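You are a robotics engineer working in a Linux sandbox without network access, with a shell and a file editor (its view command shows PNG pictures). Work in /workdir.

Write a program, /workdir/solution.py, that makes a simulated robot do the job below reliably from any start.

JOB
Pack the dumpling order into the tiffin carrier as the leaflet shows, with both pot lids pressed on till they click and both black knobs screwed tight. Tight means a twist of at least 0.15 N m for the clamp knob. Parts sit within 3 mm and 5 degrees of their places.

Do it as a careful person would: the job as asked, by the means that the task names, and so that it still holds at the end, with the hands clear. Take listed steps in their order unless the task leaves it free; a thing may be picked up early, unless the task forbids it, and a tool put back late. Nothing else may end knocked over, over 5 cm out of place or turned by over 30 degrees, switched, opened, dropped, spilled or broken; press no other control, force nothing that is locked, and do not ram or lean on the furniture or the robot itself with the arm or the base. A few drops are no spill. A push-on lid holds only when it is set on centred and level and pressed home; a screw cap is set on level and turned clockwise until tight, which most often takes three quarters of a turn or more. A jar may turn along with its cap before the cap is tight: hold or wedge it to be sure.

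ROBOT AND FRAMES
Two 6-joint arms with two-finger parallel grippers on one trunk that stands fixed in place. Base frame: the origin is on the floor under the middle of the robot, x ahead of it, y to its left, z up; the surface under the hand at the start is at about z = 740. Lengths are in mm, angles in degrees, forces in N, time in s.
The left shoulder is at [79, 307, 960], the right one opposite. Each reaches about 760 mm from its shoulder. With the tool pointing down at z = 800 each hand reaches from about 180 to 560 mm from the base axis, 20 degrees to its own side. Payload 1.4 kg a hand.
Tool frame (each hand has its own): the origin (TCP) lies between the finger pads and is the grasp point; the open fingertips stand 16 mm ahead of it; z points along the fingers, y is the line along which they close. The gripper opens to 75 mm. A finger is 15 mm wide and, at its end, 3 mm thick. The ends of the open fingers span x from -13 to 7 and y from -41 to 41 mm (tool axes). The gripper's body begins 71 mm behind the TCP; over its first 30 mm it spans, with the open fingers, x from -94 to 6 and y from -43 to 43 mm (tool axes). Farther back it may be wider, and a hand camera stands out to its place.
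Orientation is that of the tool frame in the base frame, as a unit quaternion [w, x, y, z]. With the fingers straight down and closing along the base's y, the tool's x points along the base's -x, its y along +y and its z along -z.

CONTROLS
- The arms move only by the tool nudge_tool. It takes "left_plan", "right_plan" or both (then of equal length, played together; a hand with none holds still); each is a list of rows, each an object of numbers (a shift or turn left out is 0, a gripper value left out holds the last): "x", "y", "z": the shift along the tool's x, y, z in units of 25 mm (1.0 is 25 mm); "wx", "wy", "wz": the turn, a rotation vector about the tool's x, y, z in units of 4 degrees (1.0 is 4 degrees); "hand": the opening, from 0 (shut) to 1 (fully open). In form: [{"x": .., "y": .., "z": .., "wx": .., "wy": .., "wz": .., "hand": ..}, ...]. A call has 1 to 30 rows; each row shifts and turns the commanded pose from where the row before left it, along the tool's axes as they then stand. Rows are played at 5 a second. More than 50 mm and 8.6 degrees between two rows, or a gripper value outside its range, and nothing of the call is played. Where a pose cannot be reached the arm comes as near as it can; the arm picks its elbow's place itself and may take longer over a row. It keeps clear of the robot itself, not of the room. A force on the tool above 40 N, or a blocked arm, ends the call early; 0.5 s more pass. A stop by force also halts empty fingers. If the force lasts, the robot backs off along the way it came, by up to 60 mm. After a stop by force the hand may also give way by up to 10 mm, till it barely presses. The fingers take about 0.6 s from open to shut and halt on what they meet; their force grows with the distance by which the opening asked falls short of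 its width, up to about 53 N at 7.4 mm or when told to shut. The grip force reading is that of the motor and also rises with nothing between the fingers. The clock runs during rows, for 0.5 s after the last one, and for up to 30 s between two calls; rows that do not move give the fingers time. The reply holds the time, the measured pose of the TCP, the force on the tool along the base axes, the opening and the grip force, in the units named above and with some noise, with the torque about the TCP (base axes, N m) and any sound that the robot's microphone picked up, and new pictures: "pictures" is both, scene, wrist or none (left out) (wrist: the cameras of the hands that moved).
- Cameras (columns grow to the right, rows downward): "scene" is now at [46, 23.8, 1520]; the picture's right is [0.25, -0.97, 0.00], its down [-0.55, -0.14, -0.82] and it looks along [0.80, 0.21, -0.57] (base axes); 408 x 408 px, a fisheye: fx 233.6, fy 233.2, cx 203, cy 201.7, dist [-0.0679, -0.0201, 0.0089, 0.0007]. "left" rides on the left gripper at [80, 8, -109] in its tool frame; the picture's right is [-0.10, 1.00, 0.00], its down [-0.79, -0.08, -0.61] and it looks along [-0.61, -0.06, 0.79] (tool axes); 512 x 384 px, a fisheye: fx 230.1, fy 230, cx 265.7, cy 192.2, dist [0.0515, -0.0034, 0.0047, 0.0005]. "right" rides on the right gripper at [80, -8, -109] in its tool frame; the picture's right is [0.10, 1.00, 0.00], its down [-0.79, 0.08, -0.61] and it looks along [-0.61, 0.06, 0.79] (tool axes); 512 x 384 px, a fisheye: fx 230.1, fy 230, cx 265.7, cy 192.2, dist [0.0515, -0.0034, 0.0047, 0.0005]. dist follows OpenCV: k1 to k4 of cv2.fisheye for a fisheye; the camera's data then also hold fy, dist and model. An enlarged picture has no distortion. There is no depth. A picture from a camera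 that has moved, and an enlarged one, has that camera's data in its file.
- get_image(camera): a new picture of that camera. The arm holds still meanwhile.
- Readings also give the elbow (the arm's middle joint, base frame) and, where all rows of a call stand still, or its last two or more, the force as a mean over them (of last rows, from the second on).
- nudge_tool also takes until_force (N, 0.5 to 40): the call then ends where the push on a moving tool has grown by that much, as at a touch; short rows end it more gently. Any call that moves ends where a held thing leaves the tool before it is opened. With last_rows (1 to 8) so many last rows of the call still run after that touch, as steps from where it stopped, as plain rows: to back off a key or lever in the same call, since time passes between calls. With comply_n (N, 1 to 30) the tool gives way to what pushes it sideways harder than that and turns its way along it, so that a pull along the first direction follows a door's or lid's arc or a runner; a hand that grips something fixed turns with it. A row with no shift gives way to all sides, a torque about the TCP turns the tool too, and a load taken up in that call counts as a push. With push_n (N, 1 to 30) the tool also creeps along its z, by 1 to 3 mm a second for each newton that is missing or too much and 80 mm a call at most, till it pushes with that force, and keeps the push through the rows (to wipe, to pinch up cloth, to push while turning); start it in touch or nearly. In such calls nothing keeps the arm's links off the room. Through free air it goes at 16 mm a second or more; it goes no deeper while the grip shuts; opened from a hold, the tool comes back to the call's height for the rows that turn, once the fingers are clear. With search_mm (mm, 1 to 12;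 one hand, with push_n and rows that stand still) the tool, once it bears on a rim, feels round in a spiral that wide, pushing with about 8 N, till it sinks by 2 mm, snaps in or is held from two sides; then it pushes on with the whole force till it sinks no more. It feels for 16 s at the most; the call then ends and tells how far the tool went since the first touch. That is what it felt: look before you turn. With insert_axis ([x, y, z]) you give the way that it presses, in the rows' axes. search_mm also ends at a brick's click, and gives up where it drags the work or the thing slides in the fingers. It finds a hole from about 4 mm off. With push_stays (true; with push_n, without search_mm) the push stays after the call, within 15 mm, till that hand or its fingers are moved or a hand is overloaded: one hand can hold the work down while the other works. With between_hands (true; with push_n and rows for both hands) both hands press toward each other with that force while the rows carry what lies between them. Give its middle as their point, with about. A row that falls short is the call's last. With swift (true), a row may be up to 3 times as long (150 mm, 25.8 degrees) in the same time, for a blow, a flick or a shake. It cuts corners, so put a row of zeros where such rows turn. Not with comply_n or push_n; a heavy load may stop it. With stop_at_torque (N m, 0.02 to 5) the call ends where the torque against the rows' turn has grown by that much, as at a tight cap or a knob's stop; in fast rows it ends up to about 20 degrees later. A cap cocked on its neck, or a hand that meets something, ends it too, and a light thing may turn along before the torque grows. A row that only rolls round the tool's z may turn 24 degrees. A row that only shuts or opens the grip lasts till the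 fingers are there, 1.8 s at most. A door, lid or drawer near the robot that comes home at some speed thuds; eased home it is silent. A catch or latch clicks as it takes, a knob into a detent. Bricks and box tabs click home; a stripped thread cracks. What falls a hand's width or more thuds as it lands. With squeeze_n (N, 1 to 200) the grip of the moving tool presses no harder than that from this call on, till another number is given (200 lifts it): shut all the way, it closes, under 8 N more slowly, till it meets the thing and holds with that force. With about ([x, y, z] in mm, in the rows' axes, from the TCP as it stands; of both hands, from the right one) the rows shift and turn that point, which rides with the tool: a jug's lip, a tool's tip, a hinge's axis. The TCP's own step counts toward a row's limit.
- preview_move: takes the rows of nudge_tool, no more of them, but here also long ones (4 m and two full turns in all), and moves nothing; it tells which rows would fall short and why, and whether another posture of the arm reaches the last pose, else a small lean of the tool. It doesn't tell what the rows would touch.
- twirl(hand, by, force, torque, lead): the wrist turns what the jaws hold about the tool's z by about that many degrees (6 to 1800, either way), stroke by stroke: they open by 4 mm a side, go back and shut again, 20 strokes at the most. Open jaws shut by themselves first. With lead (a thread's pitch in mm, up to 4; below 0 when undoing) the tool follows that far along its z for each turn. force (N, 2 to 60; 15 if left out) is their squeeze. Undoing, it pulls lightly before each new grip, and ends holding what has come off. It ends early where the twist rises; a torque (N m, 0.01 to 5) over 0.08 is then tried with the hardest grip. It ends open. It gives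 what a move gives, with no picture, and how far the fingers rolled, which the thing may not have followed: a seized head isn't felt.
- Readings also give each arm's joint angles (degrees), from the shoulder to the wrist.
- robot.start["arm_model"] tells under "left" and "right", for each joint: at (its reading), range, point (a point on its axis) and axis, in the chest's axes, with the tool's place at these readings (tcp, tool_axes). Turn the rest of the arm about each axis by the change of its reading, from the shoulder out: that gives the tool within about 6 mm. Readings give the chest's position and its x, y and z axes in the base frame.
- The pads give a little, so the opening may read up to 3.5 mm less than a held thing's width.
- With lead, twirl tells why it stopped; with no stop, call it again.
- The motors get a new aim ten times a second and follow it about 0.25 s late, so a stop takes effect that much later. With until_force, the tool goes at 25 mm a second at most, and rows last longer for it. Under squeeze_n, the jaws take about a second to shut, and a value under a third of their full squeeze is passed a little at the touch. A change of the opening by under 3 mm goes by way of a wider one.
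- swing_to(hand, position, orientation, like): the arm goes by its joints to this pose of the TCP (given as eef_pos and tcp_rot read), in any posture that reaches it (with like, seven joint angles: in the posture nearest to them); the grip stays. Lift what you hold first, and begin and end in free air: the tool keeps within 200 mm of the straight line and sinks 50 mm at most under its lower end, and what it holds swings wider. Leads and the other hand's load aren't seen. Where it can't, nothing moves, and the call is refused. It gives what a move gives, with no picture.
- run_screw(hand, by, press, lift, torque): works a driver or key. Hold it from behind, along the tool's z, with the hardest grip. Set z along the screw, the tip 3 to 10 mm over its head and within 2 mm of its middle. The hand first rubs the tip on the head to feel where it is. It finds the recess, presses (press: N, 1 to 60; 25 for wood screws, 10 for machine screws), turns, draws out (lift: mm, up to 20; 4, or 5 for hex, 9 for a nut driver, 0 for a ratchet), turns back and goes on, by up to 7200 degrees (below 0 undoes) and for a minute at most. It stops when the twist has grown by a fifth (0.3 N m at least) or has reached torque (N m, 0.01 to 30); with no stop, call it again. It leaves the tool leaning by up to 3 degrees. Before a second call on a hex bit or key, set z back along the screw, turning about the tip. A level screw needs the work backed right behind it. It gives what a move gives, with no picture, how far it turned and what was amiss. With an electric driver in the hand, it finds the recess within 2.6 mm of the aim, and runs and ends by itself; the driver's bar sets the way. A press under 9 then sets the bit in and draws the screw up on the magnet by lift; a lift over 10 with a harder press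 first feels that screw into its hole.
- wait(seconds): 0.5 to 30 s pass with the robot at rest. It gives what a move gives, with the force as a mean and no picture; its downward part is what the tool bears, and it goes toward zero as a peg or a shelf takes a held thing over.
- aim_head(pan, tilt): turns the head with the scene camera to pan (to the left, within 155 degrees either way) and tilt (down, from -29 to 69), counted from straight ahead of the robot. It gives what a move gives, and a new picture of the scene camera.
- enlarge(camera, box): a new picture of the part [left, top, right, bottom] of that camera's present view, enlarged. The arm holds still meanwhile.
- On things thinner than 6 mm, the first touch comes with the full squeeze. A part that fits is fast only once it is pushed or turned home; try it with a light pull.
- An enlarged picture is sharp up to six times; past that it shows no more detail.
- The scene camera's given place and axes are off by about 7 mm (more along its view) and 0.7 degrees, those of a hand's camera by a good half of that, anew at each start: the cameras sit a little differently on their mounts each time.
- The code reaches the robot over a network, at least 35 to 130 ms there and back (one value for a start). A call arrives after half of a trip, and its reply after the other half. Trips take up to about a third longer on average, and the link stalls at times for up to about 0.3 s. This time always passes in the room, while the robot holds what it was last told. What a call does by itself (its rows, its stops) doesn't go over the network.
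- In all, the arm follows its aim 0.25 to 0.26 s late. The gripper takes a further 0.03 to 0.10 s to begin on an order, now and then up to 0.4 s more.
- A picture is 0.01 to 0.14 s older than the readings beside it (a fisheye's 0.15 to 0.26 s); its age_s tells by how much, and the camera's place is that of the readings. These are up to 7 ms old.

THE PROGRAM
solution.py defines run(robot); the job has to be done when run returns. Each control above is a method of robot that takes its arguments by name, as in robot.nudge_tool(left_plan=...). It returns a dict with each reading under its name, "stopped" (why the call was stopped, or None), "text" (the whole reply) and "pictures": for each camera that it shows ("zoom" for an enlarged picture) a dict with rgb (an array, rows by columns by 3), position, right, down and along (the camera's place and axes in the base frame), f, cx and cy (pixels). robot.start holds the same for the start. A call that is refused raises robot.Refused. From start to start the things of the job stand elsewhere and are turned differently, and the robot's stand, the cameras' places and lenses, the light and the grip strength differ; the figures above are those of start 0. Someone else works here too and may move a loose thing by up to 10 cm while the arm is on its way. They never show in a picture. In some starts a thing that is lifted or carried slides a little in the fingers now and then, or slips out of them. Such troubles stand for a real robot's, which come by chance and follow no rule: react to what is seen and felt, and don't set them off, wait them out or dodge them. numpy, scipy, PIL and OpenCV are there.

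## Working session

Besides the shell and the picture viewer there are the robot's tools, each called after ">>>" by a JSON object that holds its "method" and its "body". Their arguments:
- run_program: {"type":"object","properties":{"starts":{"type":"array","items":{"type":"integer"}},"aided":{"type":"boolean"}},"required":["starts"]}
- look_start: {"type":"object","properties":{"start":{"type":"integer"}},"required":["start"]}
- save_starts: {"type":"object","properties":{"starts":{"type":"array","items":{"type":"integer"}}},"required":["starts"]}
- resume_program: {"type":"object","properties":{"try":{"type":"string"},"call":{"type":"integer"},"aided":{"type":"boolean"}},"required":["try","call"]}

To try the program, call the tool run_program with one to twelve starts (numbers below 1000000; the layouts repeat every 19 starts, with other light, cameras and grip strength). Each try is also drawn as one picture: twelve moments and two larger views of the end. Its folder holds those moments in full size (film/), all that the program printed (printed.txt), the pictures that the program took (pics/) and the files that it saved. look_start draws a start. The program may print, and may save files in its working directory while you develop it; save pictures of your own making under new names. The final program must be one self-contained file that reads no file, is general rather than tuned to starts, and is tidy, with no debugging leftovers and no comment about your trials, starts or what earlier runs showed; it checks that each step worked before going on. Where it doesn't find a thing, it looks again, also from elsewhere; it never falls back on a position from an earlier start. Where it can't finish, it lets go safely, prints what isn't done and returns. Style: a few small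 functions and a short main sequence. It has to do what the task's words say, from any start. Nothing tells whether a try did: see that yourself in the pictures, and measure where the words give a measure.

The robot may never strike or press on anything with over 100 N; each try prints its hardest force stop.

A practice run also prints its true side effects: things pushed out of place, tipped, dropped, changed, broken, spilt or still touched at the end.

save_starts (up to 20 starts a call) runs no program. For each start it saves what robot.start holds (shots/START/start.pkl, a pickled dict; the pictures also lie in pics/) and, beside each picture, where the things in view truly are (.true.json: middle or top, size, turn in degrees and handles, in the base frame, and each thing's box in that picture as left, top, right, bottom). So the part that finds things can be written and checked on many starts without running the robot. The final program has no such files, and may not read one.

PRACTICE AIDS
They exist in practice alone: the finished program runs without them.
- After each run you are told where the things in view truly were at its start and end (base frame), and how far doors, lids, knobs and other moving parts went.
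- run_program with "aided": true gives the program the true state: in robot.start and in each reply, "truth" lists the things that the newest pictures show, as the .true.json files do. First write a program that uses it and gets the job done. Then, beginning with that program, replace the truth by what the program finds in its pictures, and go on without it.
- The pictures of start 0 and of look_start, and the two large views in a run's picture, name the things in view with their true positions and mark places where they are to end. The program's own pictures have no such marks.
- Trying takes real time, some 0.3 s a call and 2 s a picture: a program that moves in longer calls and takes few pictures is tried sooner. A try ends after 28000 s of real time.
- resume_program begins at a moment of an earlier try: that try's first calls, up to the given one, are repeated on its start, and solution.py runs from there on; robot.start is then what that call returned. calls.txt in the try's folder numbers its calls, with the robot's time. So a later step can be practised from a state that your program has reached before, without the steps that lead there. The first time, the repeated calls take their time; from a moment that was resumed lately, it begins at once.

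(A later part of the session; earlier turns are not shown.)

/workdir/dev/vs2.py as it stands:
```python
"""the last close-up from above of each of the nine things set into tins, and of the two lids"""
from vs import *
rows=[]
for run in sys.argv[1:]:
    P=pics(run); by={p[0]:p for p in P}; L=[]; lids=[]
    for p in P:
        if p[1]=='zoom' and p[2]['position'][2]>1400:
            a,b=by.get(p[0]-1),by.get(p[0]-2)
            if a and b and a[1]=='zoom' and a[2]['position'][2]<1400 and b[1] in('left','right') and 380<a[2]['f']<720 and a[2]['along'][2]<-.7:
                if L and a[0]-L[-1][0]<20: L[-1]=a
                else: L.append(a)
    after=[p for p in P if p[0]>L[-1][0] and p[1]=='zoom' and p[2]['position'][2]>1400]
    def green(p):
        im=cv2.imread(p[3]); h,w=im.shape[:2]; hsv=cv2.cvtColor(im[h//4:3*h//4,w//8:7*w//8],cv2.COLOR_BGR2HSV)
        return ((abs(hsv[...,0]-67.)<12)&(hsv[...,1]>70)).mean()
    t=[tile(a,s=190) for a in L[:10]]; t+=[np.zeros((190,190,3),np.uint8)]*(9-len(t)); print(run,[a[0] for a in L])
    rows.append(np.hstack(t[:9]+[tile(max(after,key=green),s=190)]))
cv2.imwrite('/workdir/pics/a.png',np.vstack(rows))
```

View /workdir/runs/052_start150/film.png

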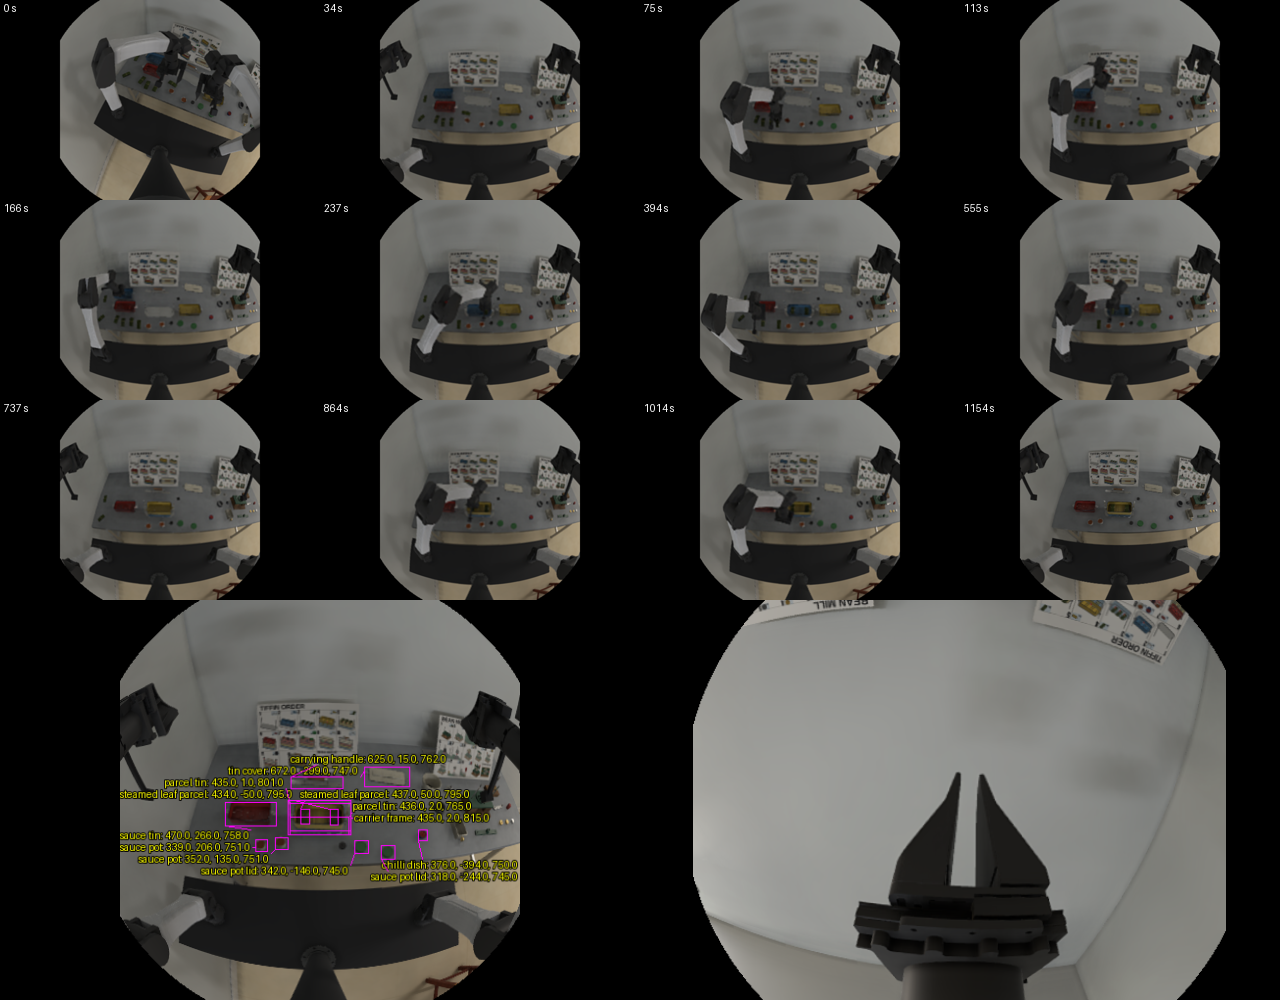

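```bash
cd /workdir/dev; export OMP_NUM_THREADS=1 OPENBLAS_NUM_THREADS=1; timeout 100 python3 vs2.py 051_start157 051_start158 051_start153 052_start155 052_start151 052_start156 && cp ../pics/a.png ../pics/final_close.png; timeout 100 python3 vs.py 051_start153 052_start155 052_start151 052_start156 && cp ../pics/a.png ../pics/final_top.png; cat vs3.py | head -20
```

```text
051_start157 [269, 321, 347, 412, 445, 489, 563, 588, 656]
051_start158 [288, 329, 355, 426, 453, 500, 578, 602, 627]
051_start153 [285, 316, 358, 432, 458, 498, 574, 597, 621]
052_start155 [289, 318, 344, 412, 433, 458, 523, 553, 583]
052_start151 [390, 416, 442, 658, 701, 744, 813, 838, 868]
052_start156 [266, 294, 329, 399, 430, 477, 543, 567, 596]
051_start153 [432]
052_start155 [412]
052_start151 [442]
052_start156 [596]
"""RUN from to [filter: w wrist pictures, z wrist zooms, s scene zooms] [size]"""
from vs import *
run,a,b,flt=sys.argv[1],int(sys.argv[2]),int(sys.argv[3]),sys.argv[4]; s=int(sys.argv[5]) if len(sys.argv)>5 else 300
kind=lambda p:'w' if p[1]!='zoom' else 's' if p[2]['position'][2]>1400 else 'z'
P=[p for p in pics(run) if a<=p[0]<=b and kind(p) in flt]
t=[tile(p,(76,0,460,384) if kind(p)=='w' else None,s) for p in P]; c=1800//s; t+=[np.zeros((s,s,3),np.uint8)]*(-len(t)%c)
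cv2.imwrite('/workdir/pics/a.png',np.vstack([np.hstack(t[i:i+c]) for i in range(0,len(t),c)])); print(len(P))
```

View /workdir/pics/final_close.png

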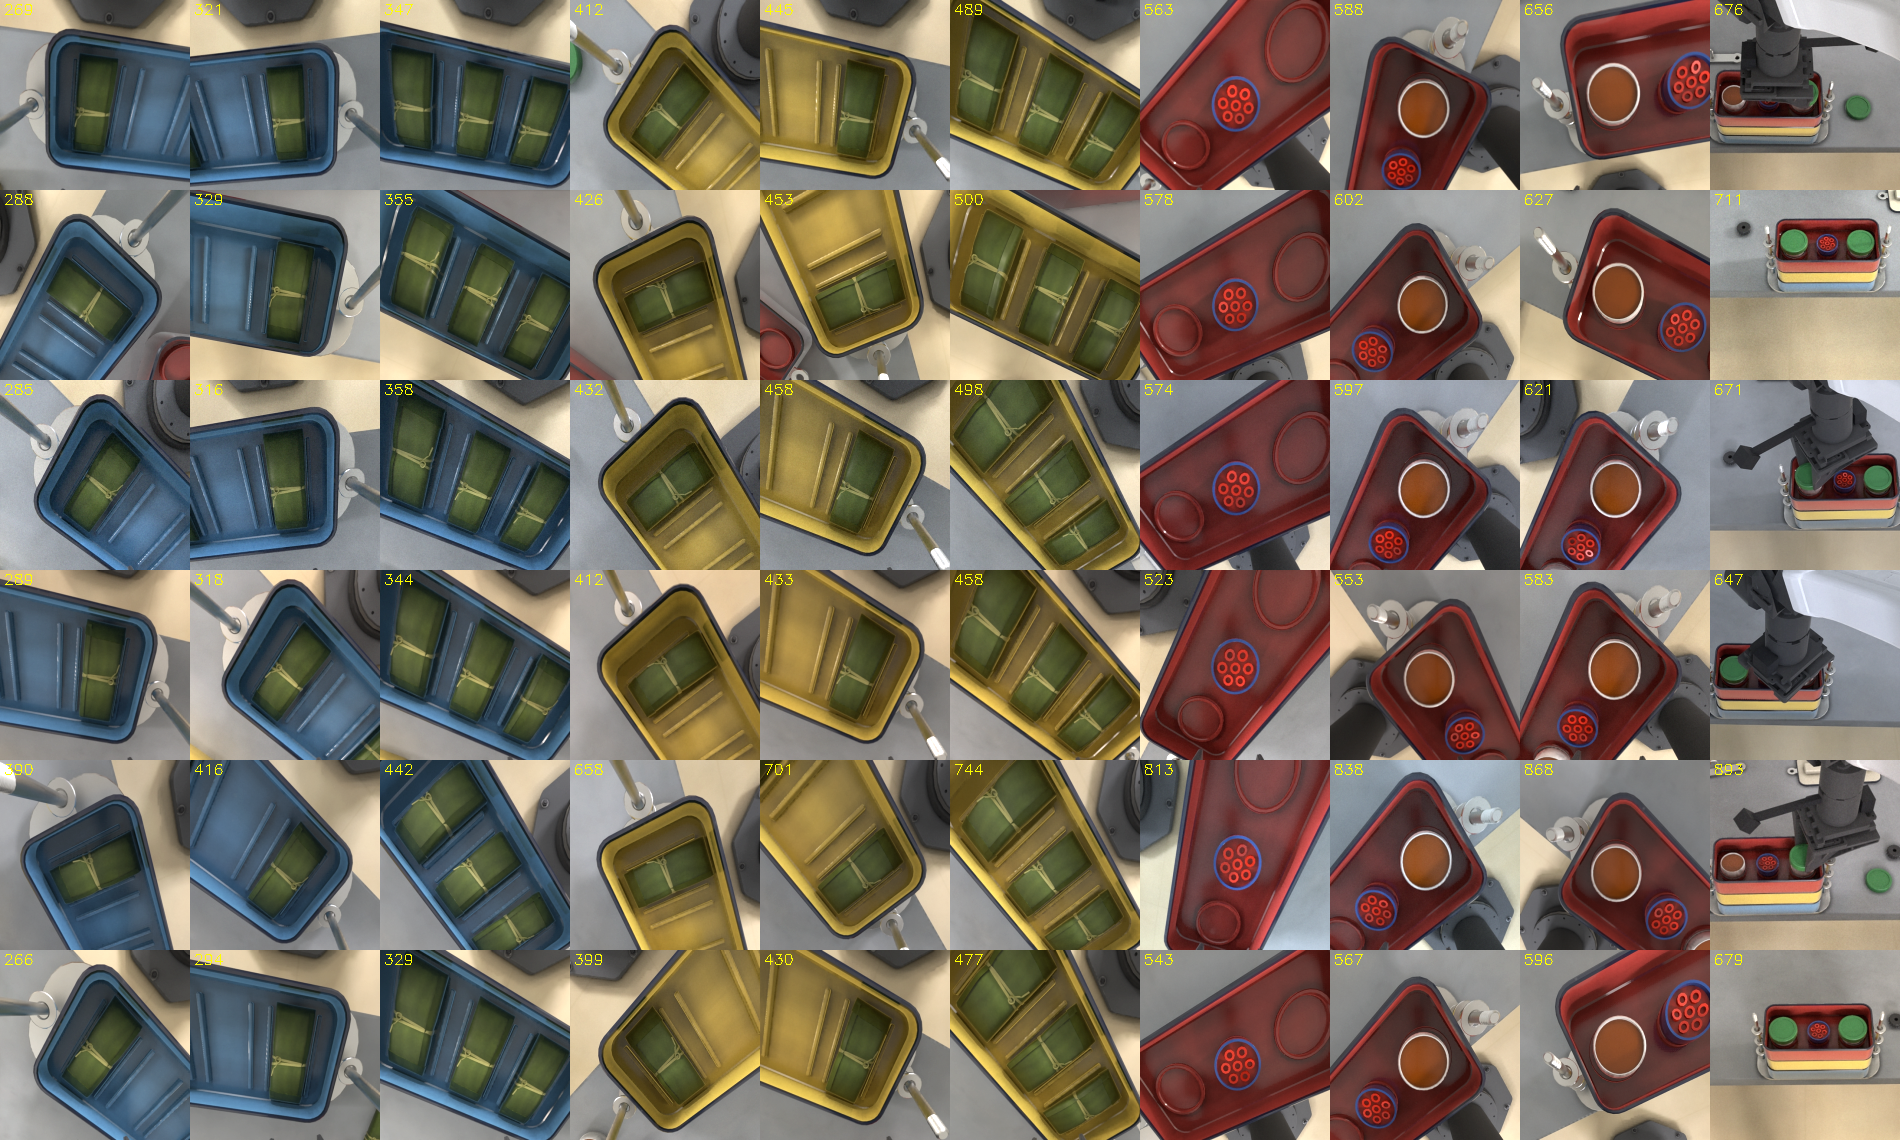

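```bash
cd /workdir/dev; export OMP_NUM_THREADS=1 OPENBLAS_NUM_THREADS=1; timeout 100 python3 vs3.py 052_start150 225 345 z 200
```

```text
6
```

View /workdir/pics/final_top.png

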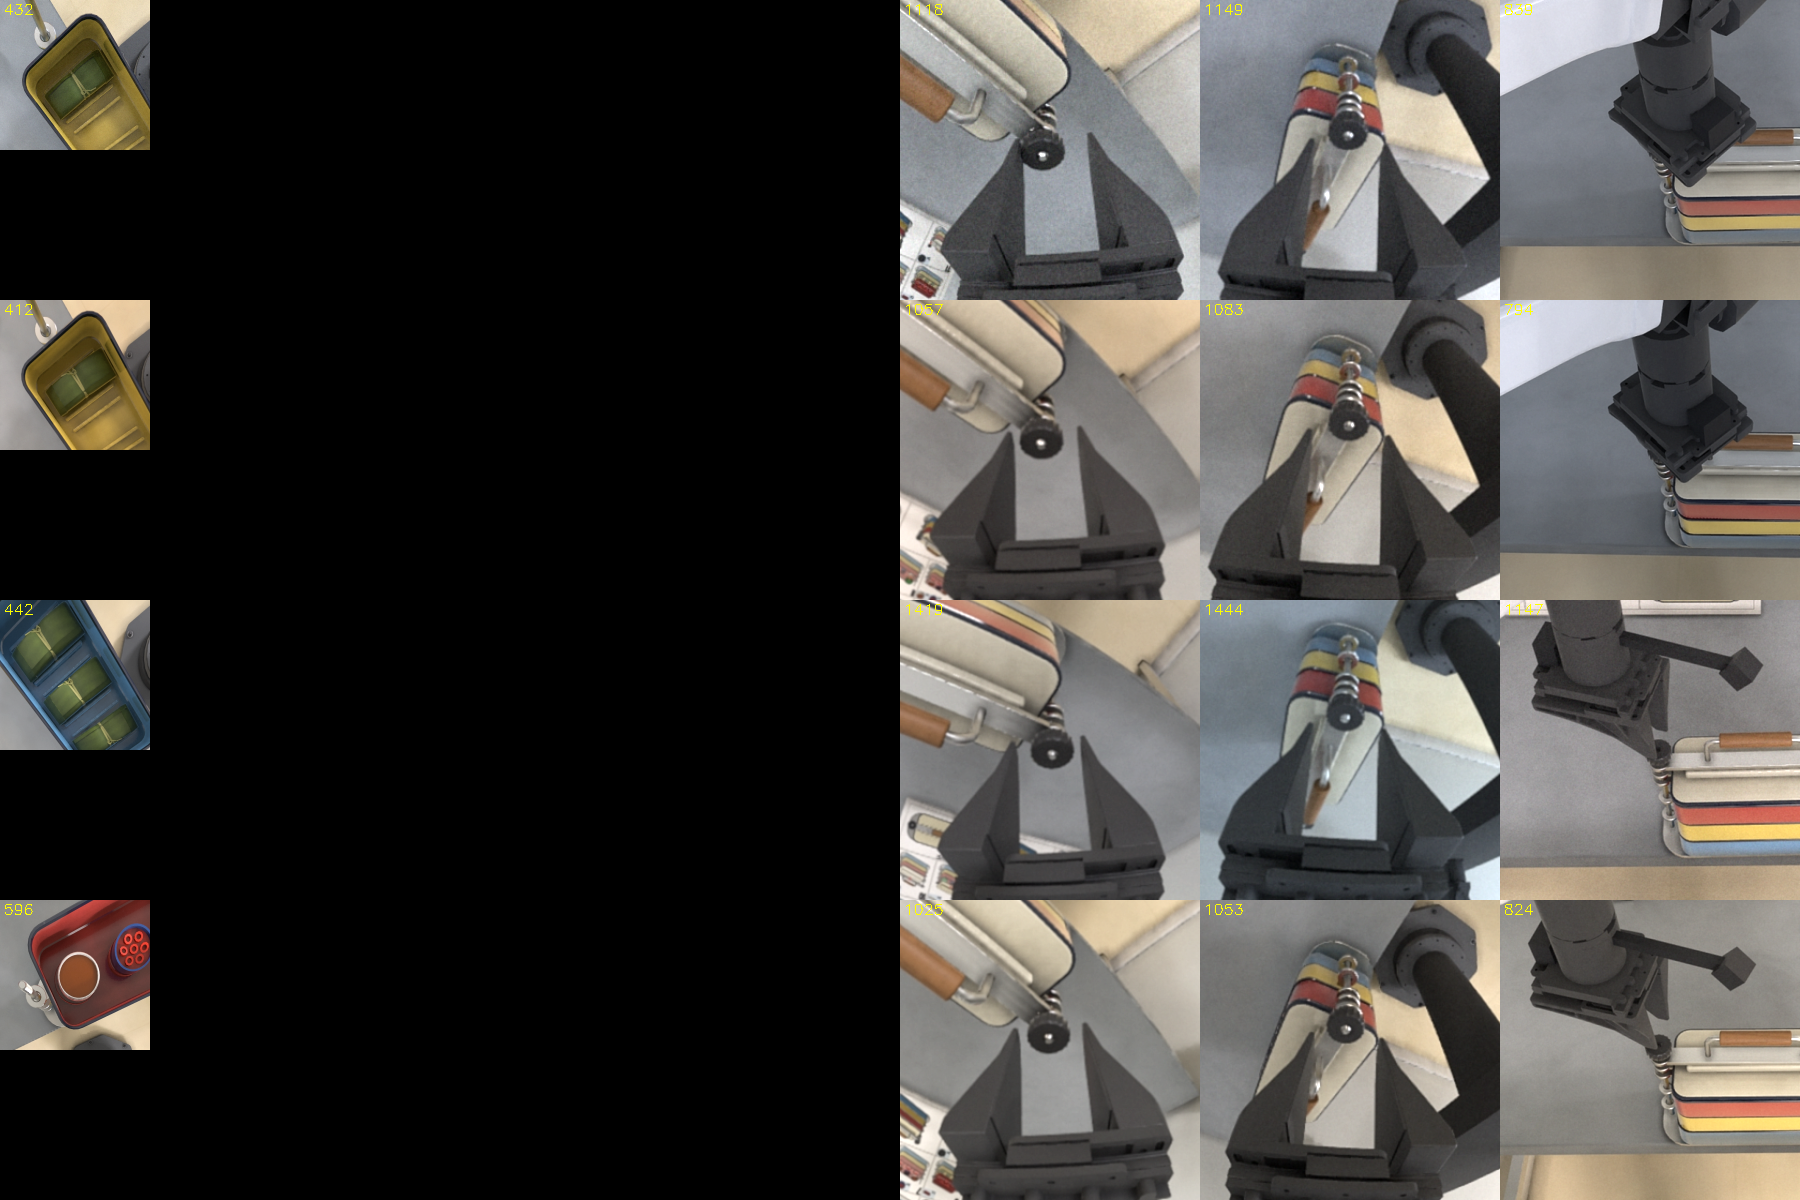

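View /workdir/pics/a.png

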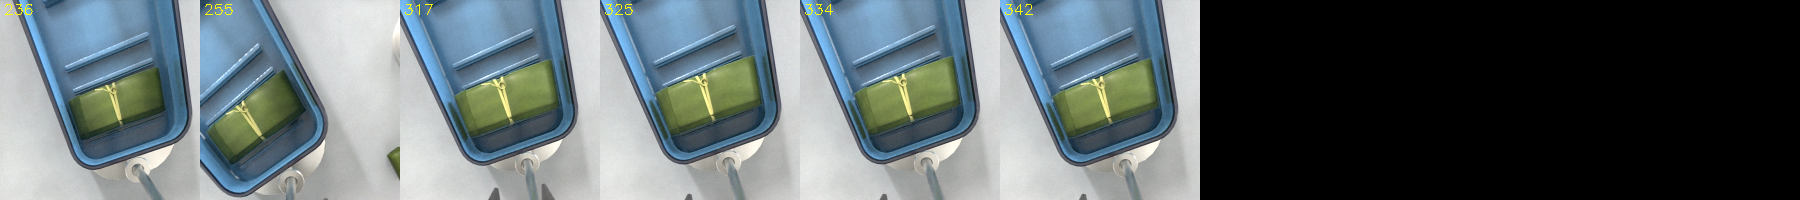

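```bash
cd /workdir/dev; export OMP_NUM_THREADS=1 OPENBLAS_NUM_THREADS=1; timeout 100 python3 vs3.py 052_start150 236 320 wzs 200
```

```text
30
```

View /workdir/pics/a.png

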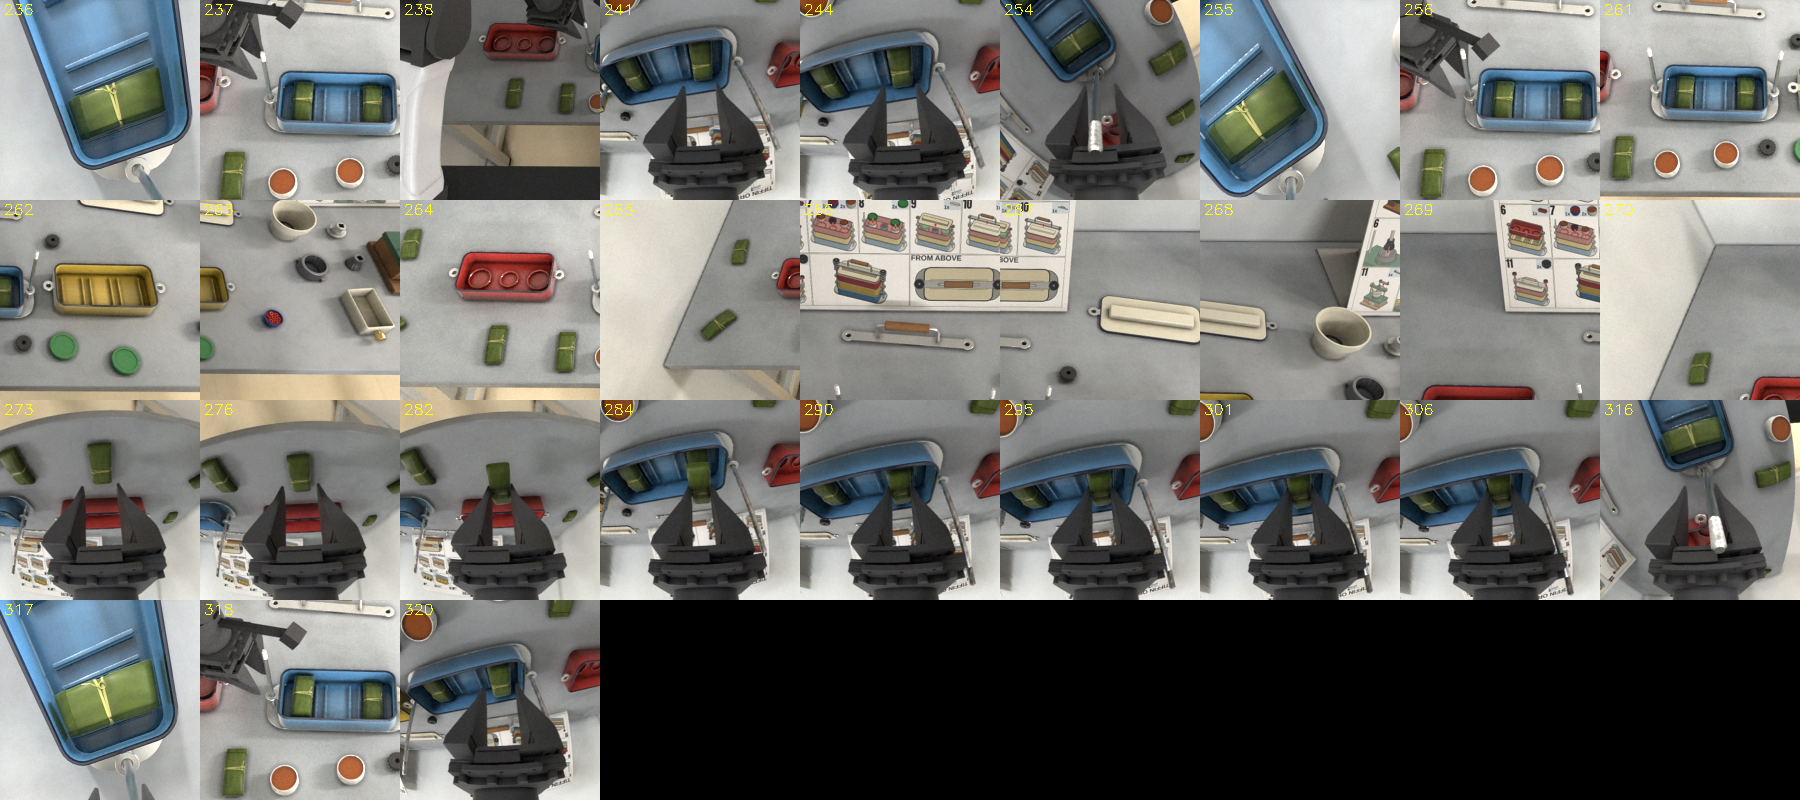

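```bash
cd /workdir; cmp solution.py runs/052_start156/solution.py && echo "solution = last run"; grep -nE "open\(|np\.load|pickle|imread|imwrite|truth|TODO|debug|start ?[0-9]+|trial" solution.py | head; python3 -m py_compile solution.py && echo compiles; sed -n 1,72p src/i_main*; sed -n 116,220p src/i_main*
```

```text
solution = last run
compiles
# ---------------------------------------------------------------- the job

# A step brings a thing of a kind to x and z in the frame of its holder; one with no way to place it turns a knob.
Step = collections.namedtuple("Step", "place kind holder x z")
LEAFLET = [Step(thread, "blue tin", "frame", 0, PLATE),
           *(Step(set_in, "parcel", "blue tin", x, TIN_FLOOR) for x in BAYS),
           Step(thread, "yellow tin", "frame", 0, PLATE + TIN_HEIGHT),
           *(Step(set_in, "parcel", "yellow tin", x, TIN_FLOOR) for x in BAYS),
           Step(thread, "red tin", "frame", 0, PLATE + 2 * TIN_HEIGHT),
           Step(set_in, "dish", "red tin", 0, TIN_FLOOR),
           *(Step(set_in, "pot", "red tin", x, TIN_FLOOR) for x in RINGS),
           *(Step(cap, "lid", "red tin", x, LID_SEAT) for x in RINGS),
           Step(thread, "cover", "frame", 0, PLATE + 3 * TIN_HEIGHT),
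           Step(thread, "handle", "frame", 0, KNOB_SEAT - STRAP),
           *(Step(thread, "knob", "frame", x, THREAD_TOP) for x in (-ROD, ROD)),
           # One knob is run part way down first, or the other would lever the handle's far end up.
           # The knob that was tightened first is tried again at the end.
           *(Step(None, "knob", "frame", x, KNOB_SEAT + up) for x, up in ((ROD, 2), (-ROD, 0), (ROD, 0), (-ROD, -1)))]


def open_steps(world):
    return [step for step in LEAFLET if world.packed.get(step) not in world.things]


def pack(world, step):
    """Brings the easiest thing of the step's kind to its place; if none can be brought, one is got nearer."""
    holder, loose = world.of_kind(step.holder)[0], world.loose(step.kind)
    options = seats(loose[0], step.x, step.z)
    goals = [(holder.T @ T, cost) for T, cost in options]
    for thing in loose:
        if is_aloft(thing) and not thing.shape.big:     # it may lie aslant: the table levels it
            return expect(clear_away(world, thing, ()), "no hand gets at the stray %s" % thing.kind)
    ways = {thing: way for thing in loose if (way := find_way(world, thing, goals))}
    if not ways:
        return bring_near(world, min(loose, key=lambda thing: thing.at[0]), goals)
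    thing = min(ways, key=lambda thing: ways[thing].cost)
    arm = ways[thing].arm
    pick_up(world, arm, thing, ways[thing].grasp)
    step.place(world, arm, holder, easiest_seat(world, arm, holder, options))
    world.packed[step] = thing


def tighten(world, step):
    knob = min(world.of_kind("knob"), key=lambda knob: abs(knob.local[0, 3] - step.x))
    if step.z > KNOB_SEAT:
        screw(world, knob, THREAD_TURNS + KNOB_SEAT - step.z)
    else:
        expect(screw(world, knob, world.turns[knob] + THREAD_TURNS + 2), "the knob doesn't come tight")
    world.packed[step] = knob


def outlook(arm, x, y, z, pitch=0, roll=0):
    """A pose from which the hand's camera overlooks the table; y and roll count toward the arm's own side."""
    side = SIDES[arm.side]
    return pose((x, y * side, z), attitude(-8 * side, pitch) @ rot(0, 0, roll * side))


def get_ready(world):
    """Finds the parts, and learns where the hands and their cameras truly are."""
    play({arm: sweep(arm.q, PARKED, 5) for arm in world.arms})
    world.survey()
    for arm in world.arms:
        world.find_fingertips(arm)
        arm.follow(sweep(arm.q, arm.aim(outlook(arm, 430, 220, 940)), 5))
        world.find_bearings(arm)
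        for T in (outlook(arm, 560, 250, 920, pitch=30), outlook(arm, 480, 260, 900, roll=75)):
            travel(world, arm, T)
            world.look(arm, reach=10)
        park(world, arm)


def lay_down(world, arm):

def take_stock(world):
    clear_hands(world)
    world.survey()
    find_missing(world)


def frame_is_near(world):
    frame = world.of_kind("frame")[0]
    return (frame.at[0] < max(world.bounds[0] + 42, 430) + 20 and abs(frame.at[1]) < 50
            and abs(wrap(yaw_of(frame.T) - 90, 180)) < 15)


def advance(world, step):
    for parcel in world.loose("parcel"):
        if parcel not in world.upright and parcel.at[2] < TABLE + 1:
            return set_upright(world, parcel)
    if not world.packed and not frame_is_near(world):
        fetch_frame(world)
    else:
        (pack if step.place else tighten)(world, step)


def attempt(action, world, *details):
    """Whether the action went through without a setback."""
    try:
        action(world, *details)
        return True
    except Exception as trouble:        # whatever went wrong, the next thing is to look again
        print("%s after %d steps: %s" % (type(trouble).__name__, len(world.packed), trouble))
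        return False


def work(world):
    """Does the open steps in order, and takes stock after each setback. Returns when done or getting nowhere."""
    tries, sure = collections.Counter(), True
    while (steps := open_steps(world)) and tries[steps[0]] < 14:
        tries[steps[0]] += 1
        sure = (sure and not world.missing() or attempt(take_stock, world)) and attempt(advance, world, steps[0])


def run(robot):
    world = World(robot)
    if any(attempt(get_ready, world) for _ in range(3)):
        work(world)
    if not any(attempt(clear_hands, world) for _ in range(3)):
        print("Not done: clearing the hands")
    for step in open_steps(world):
        print("Not done: %s the %s (%s)" % ("placing" if step.place else "screwing down", step.kind, step.holder))
```

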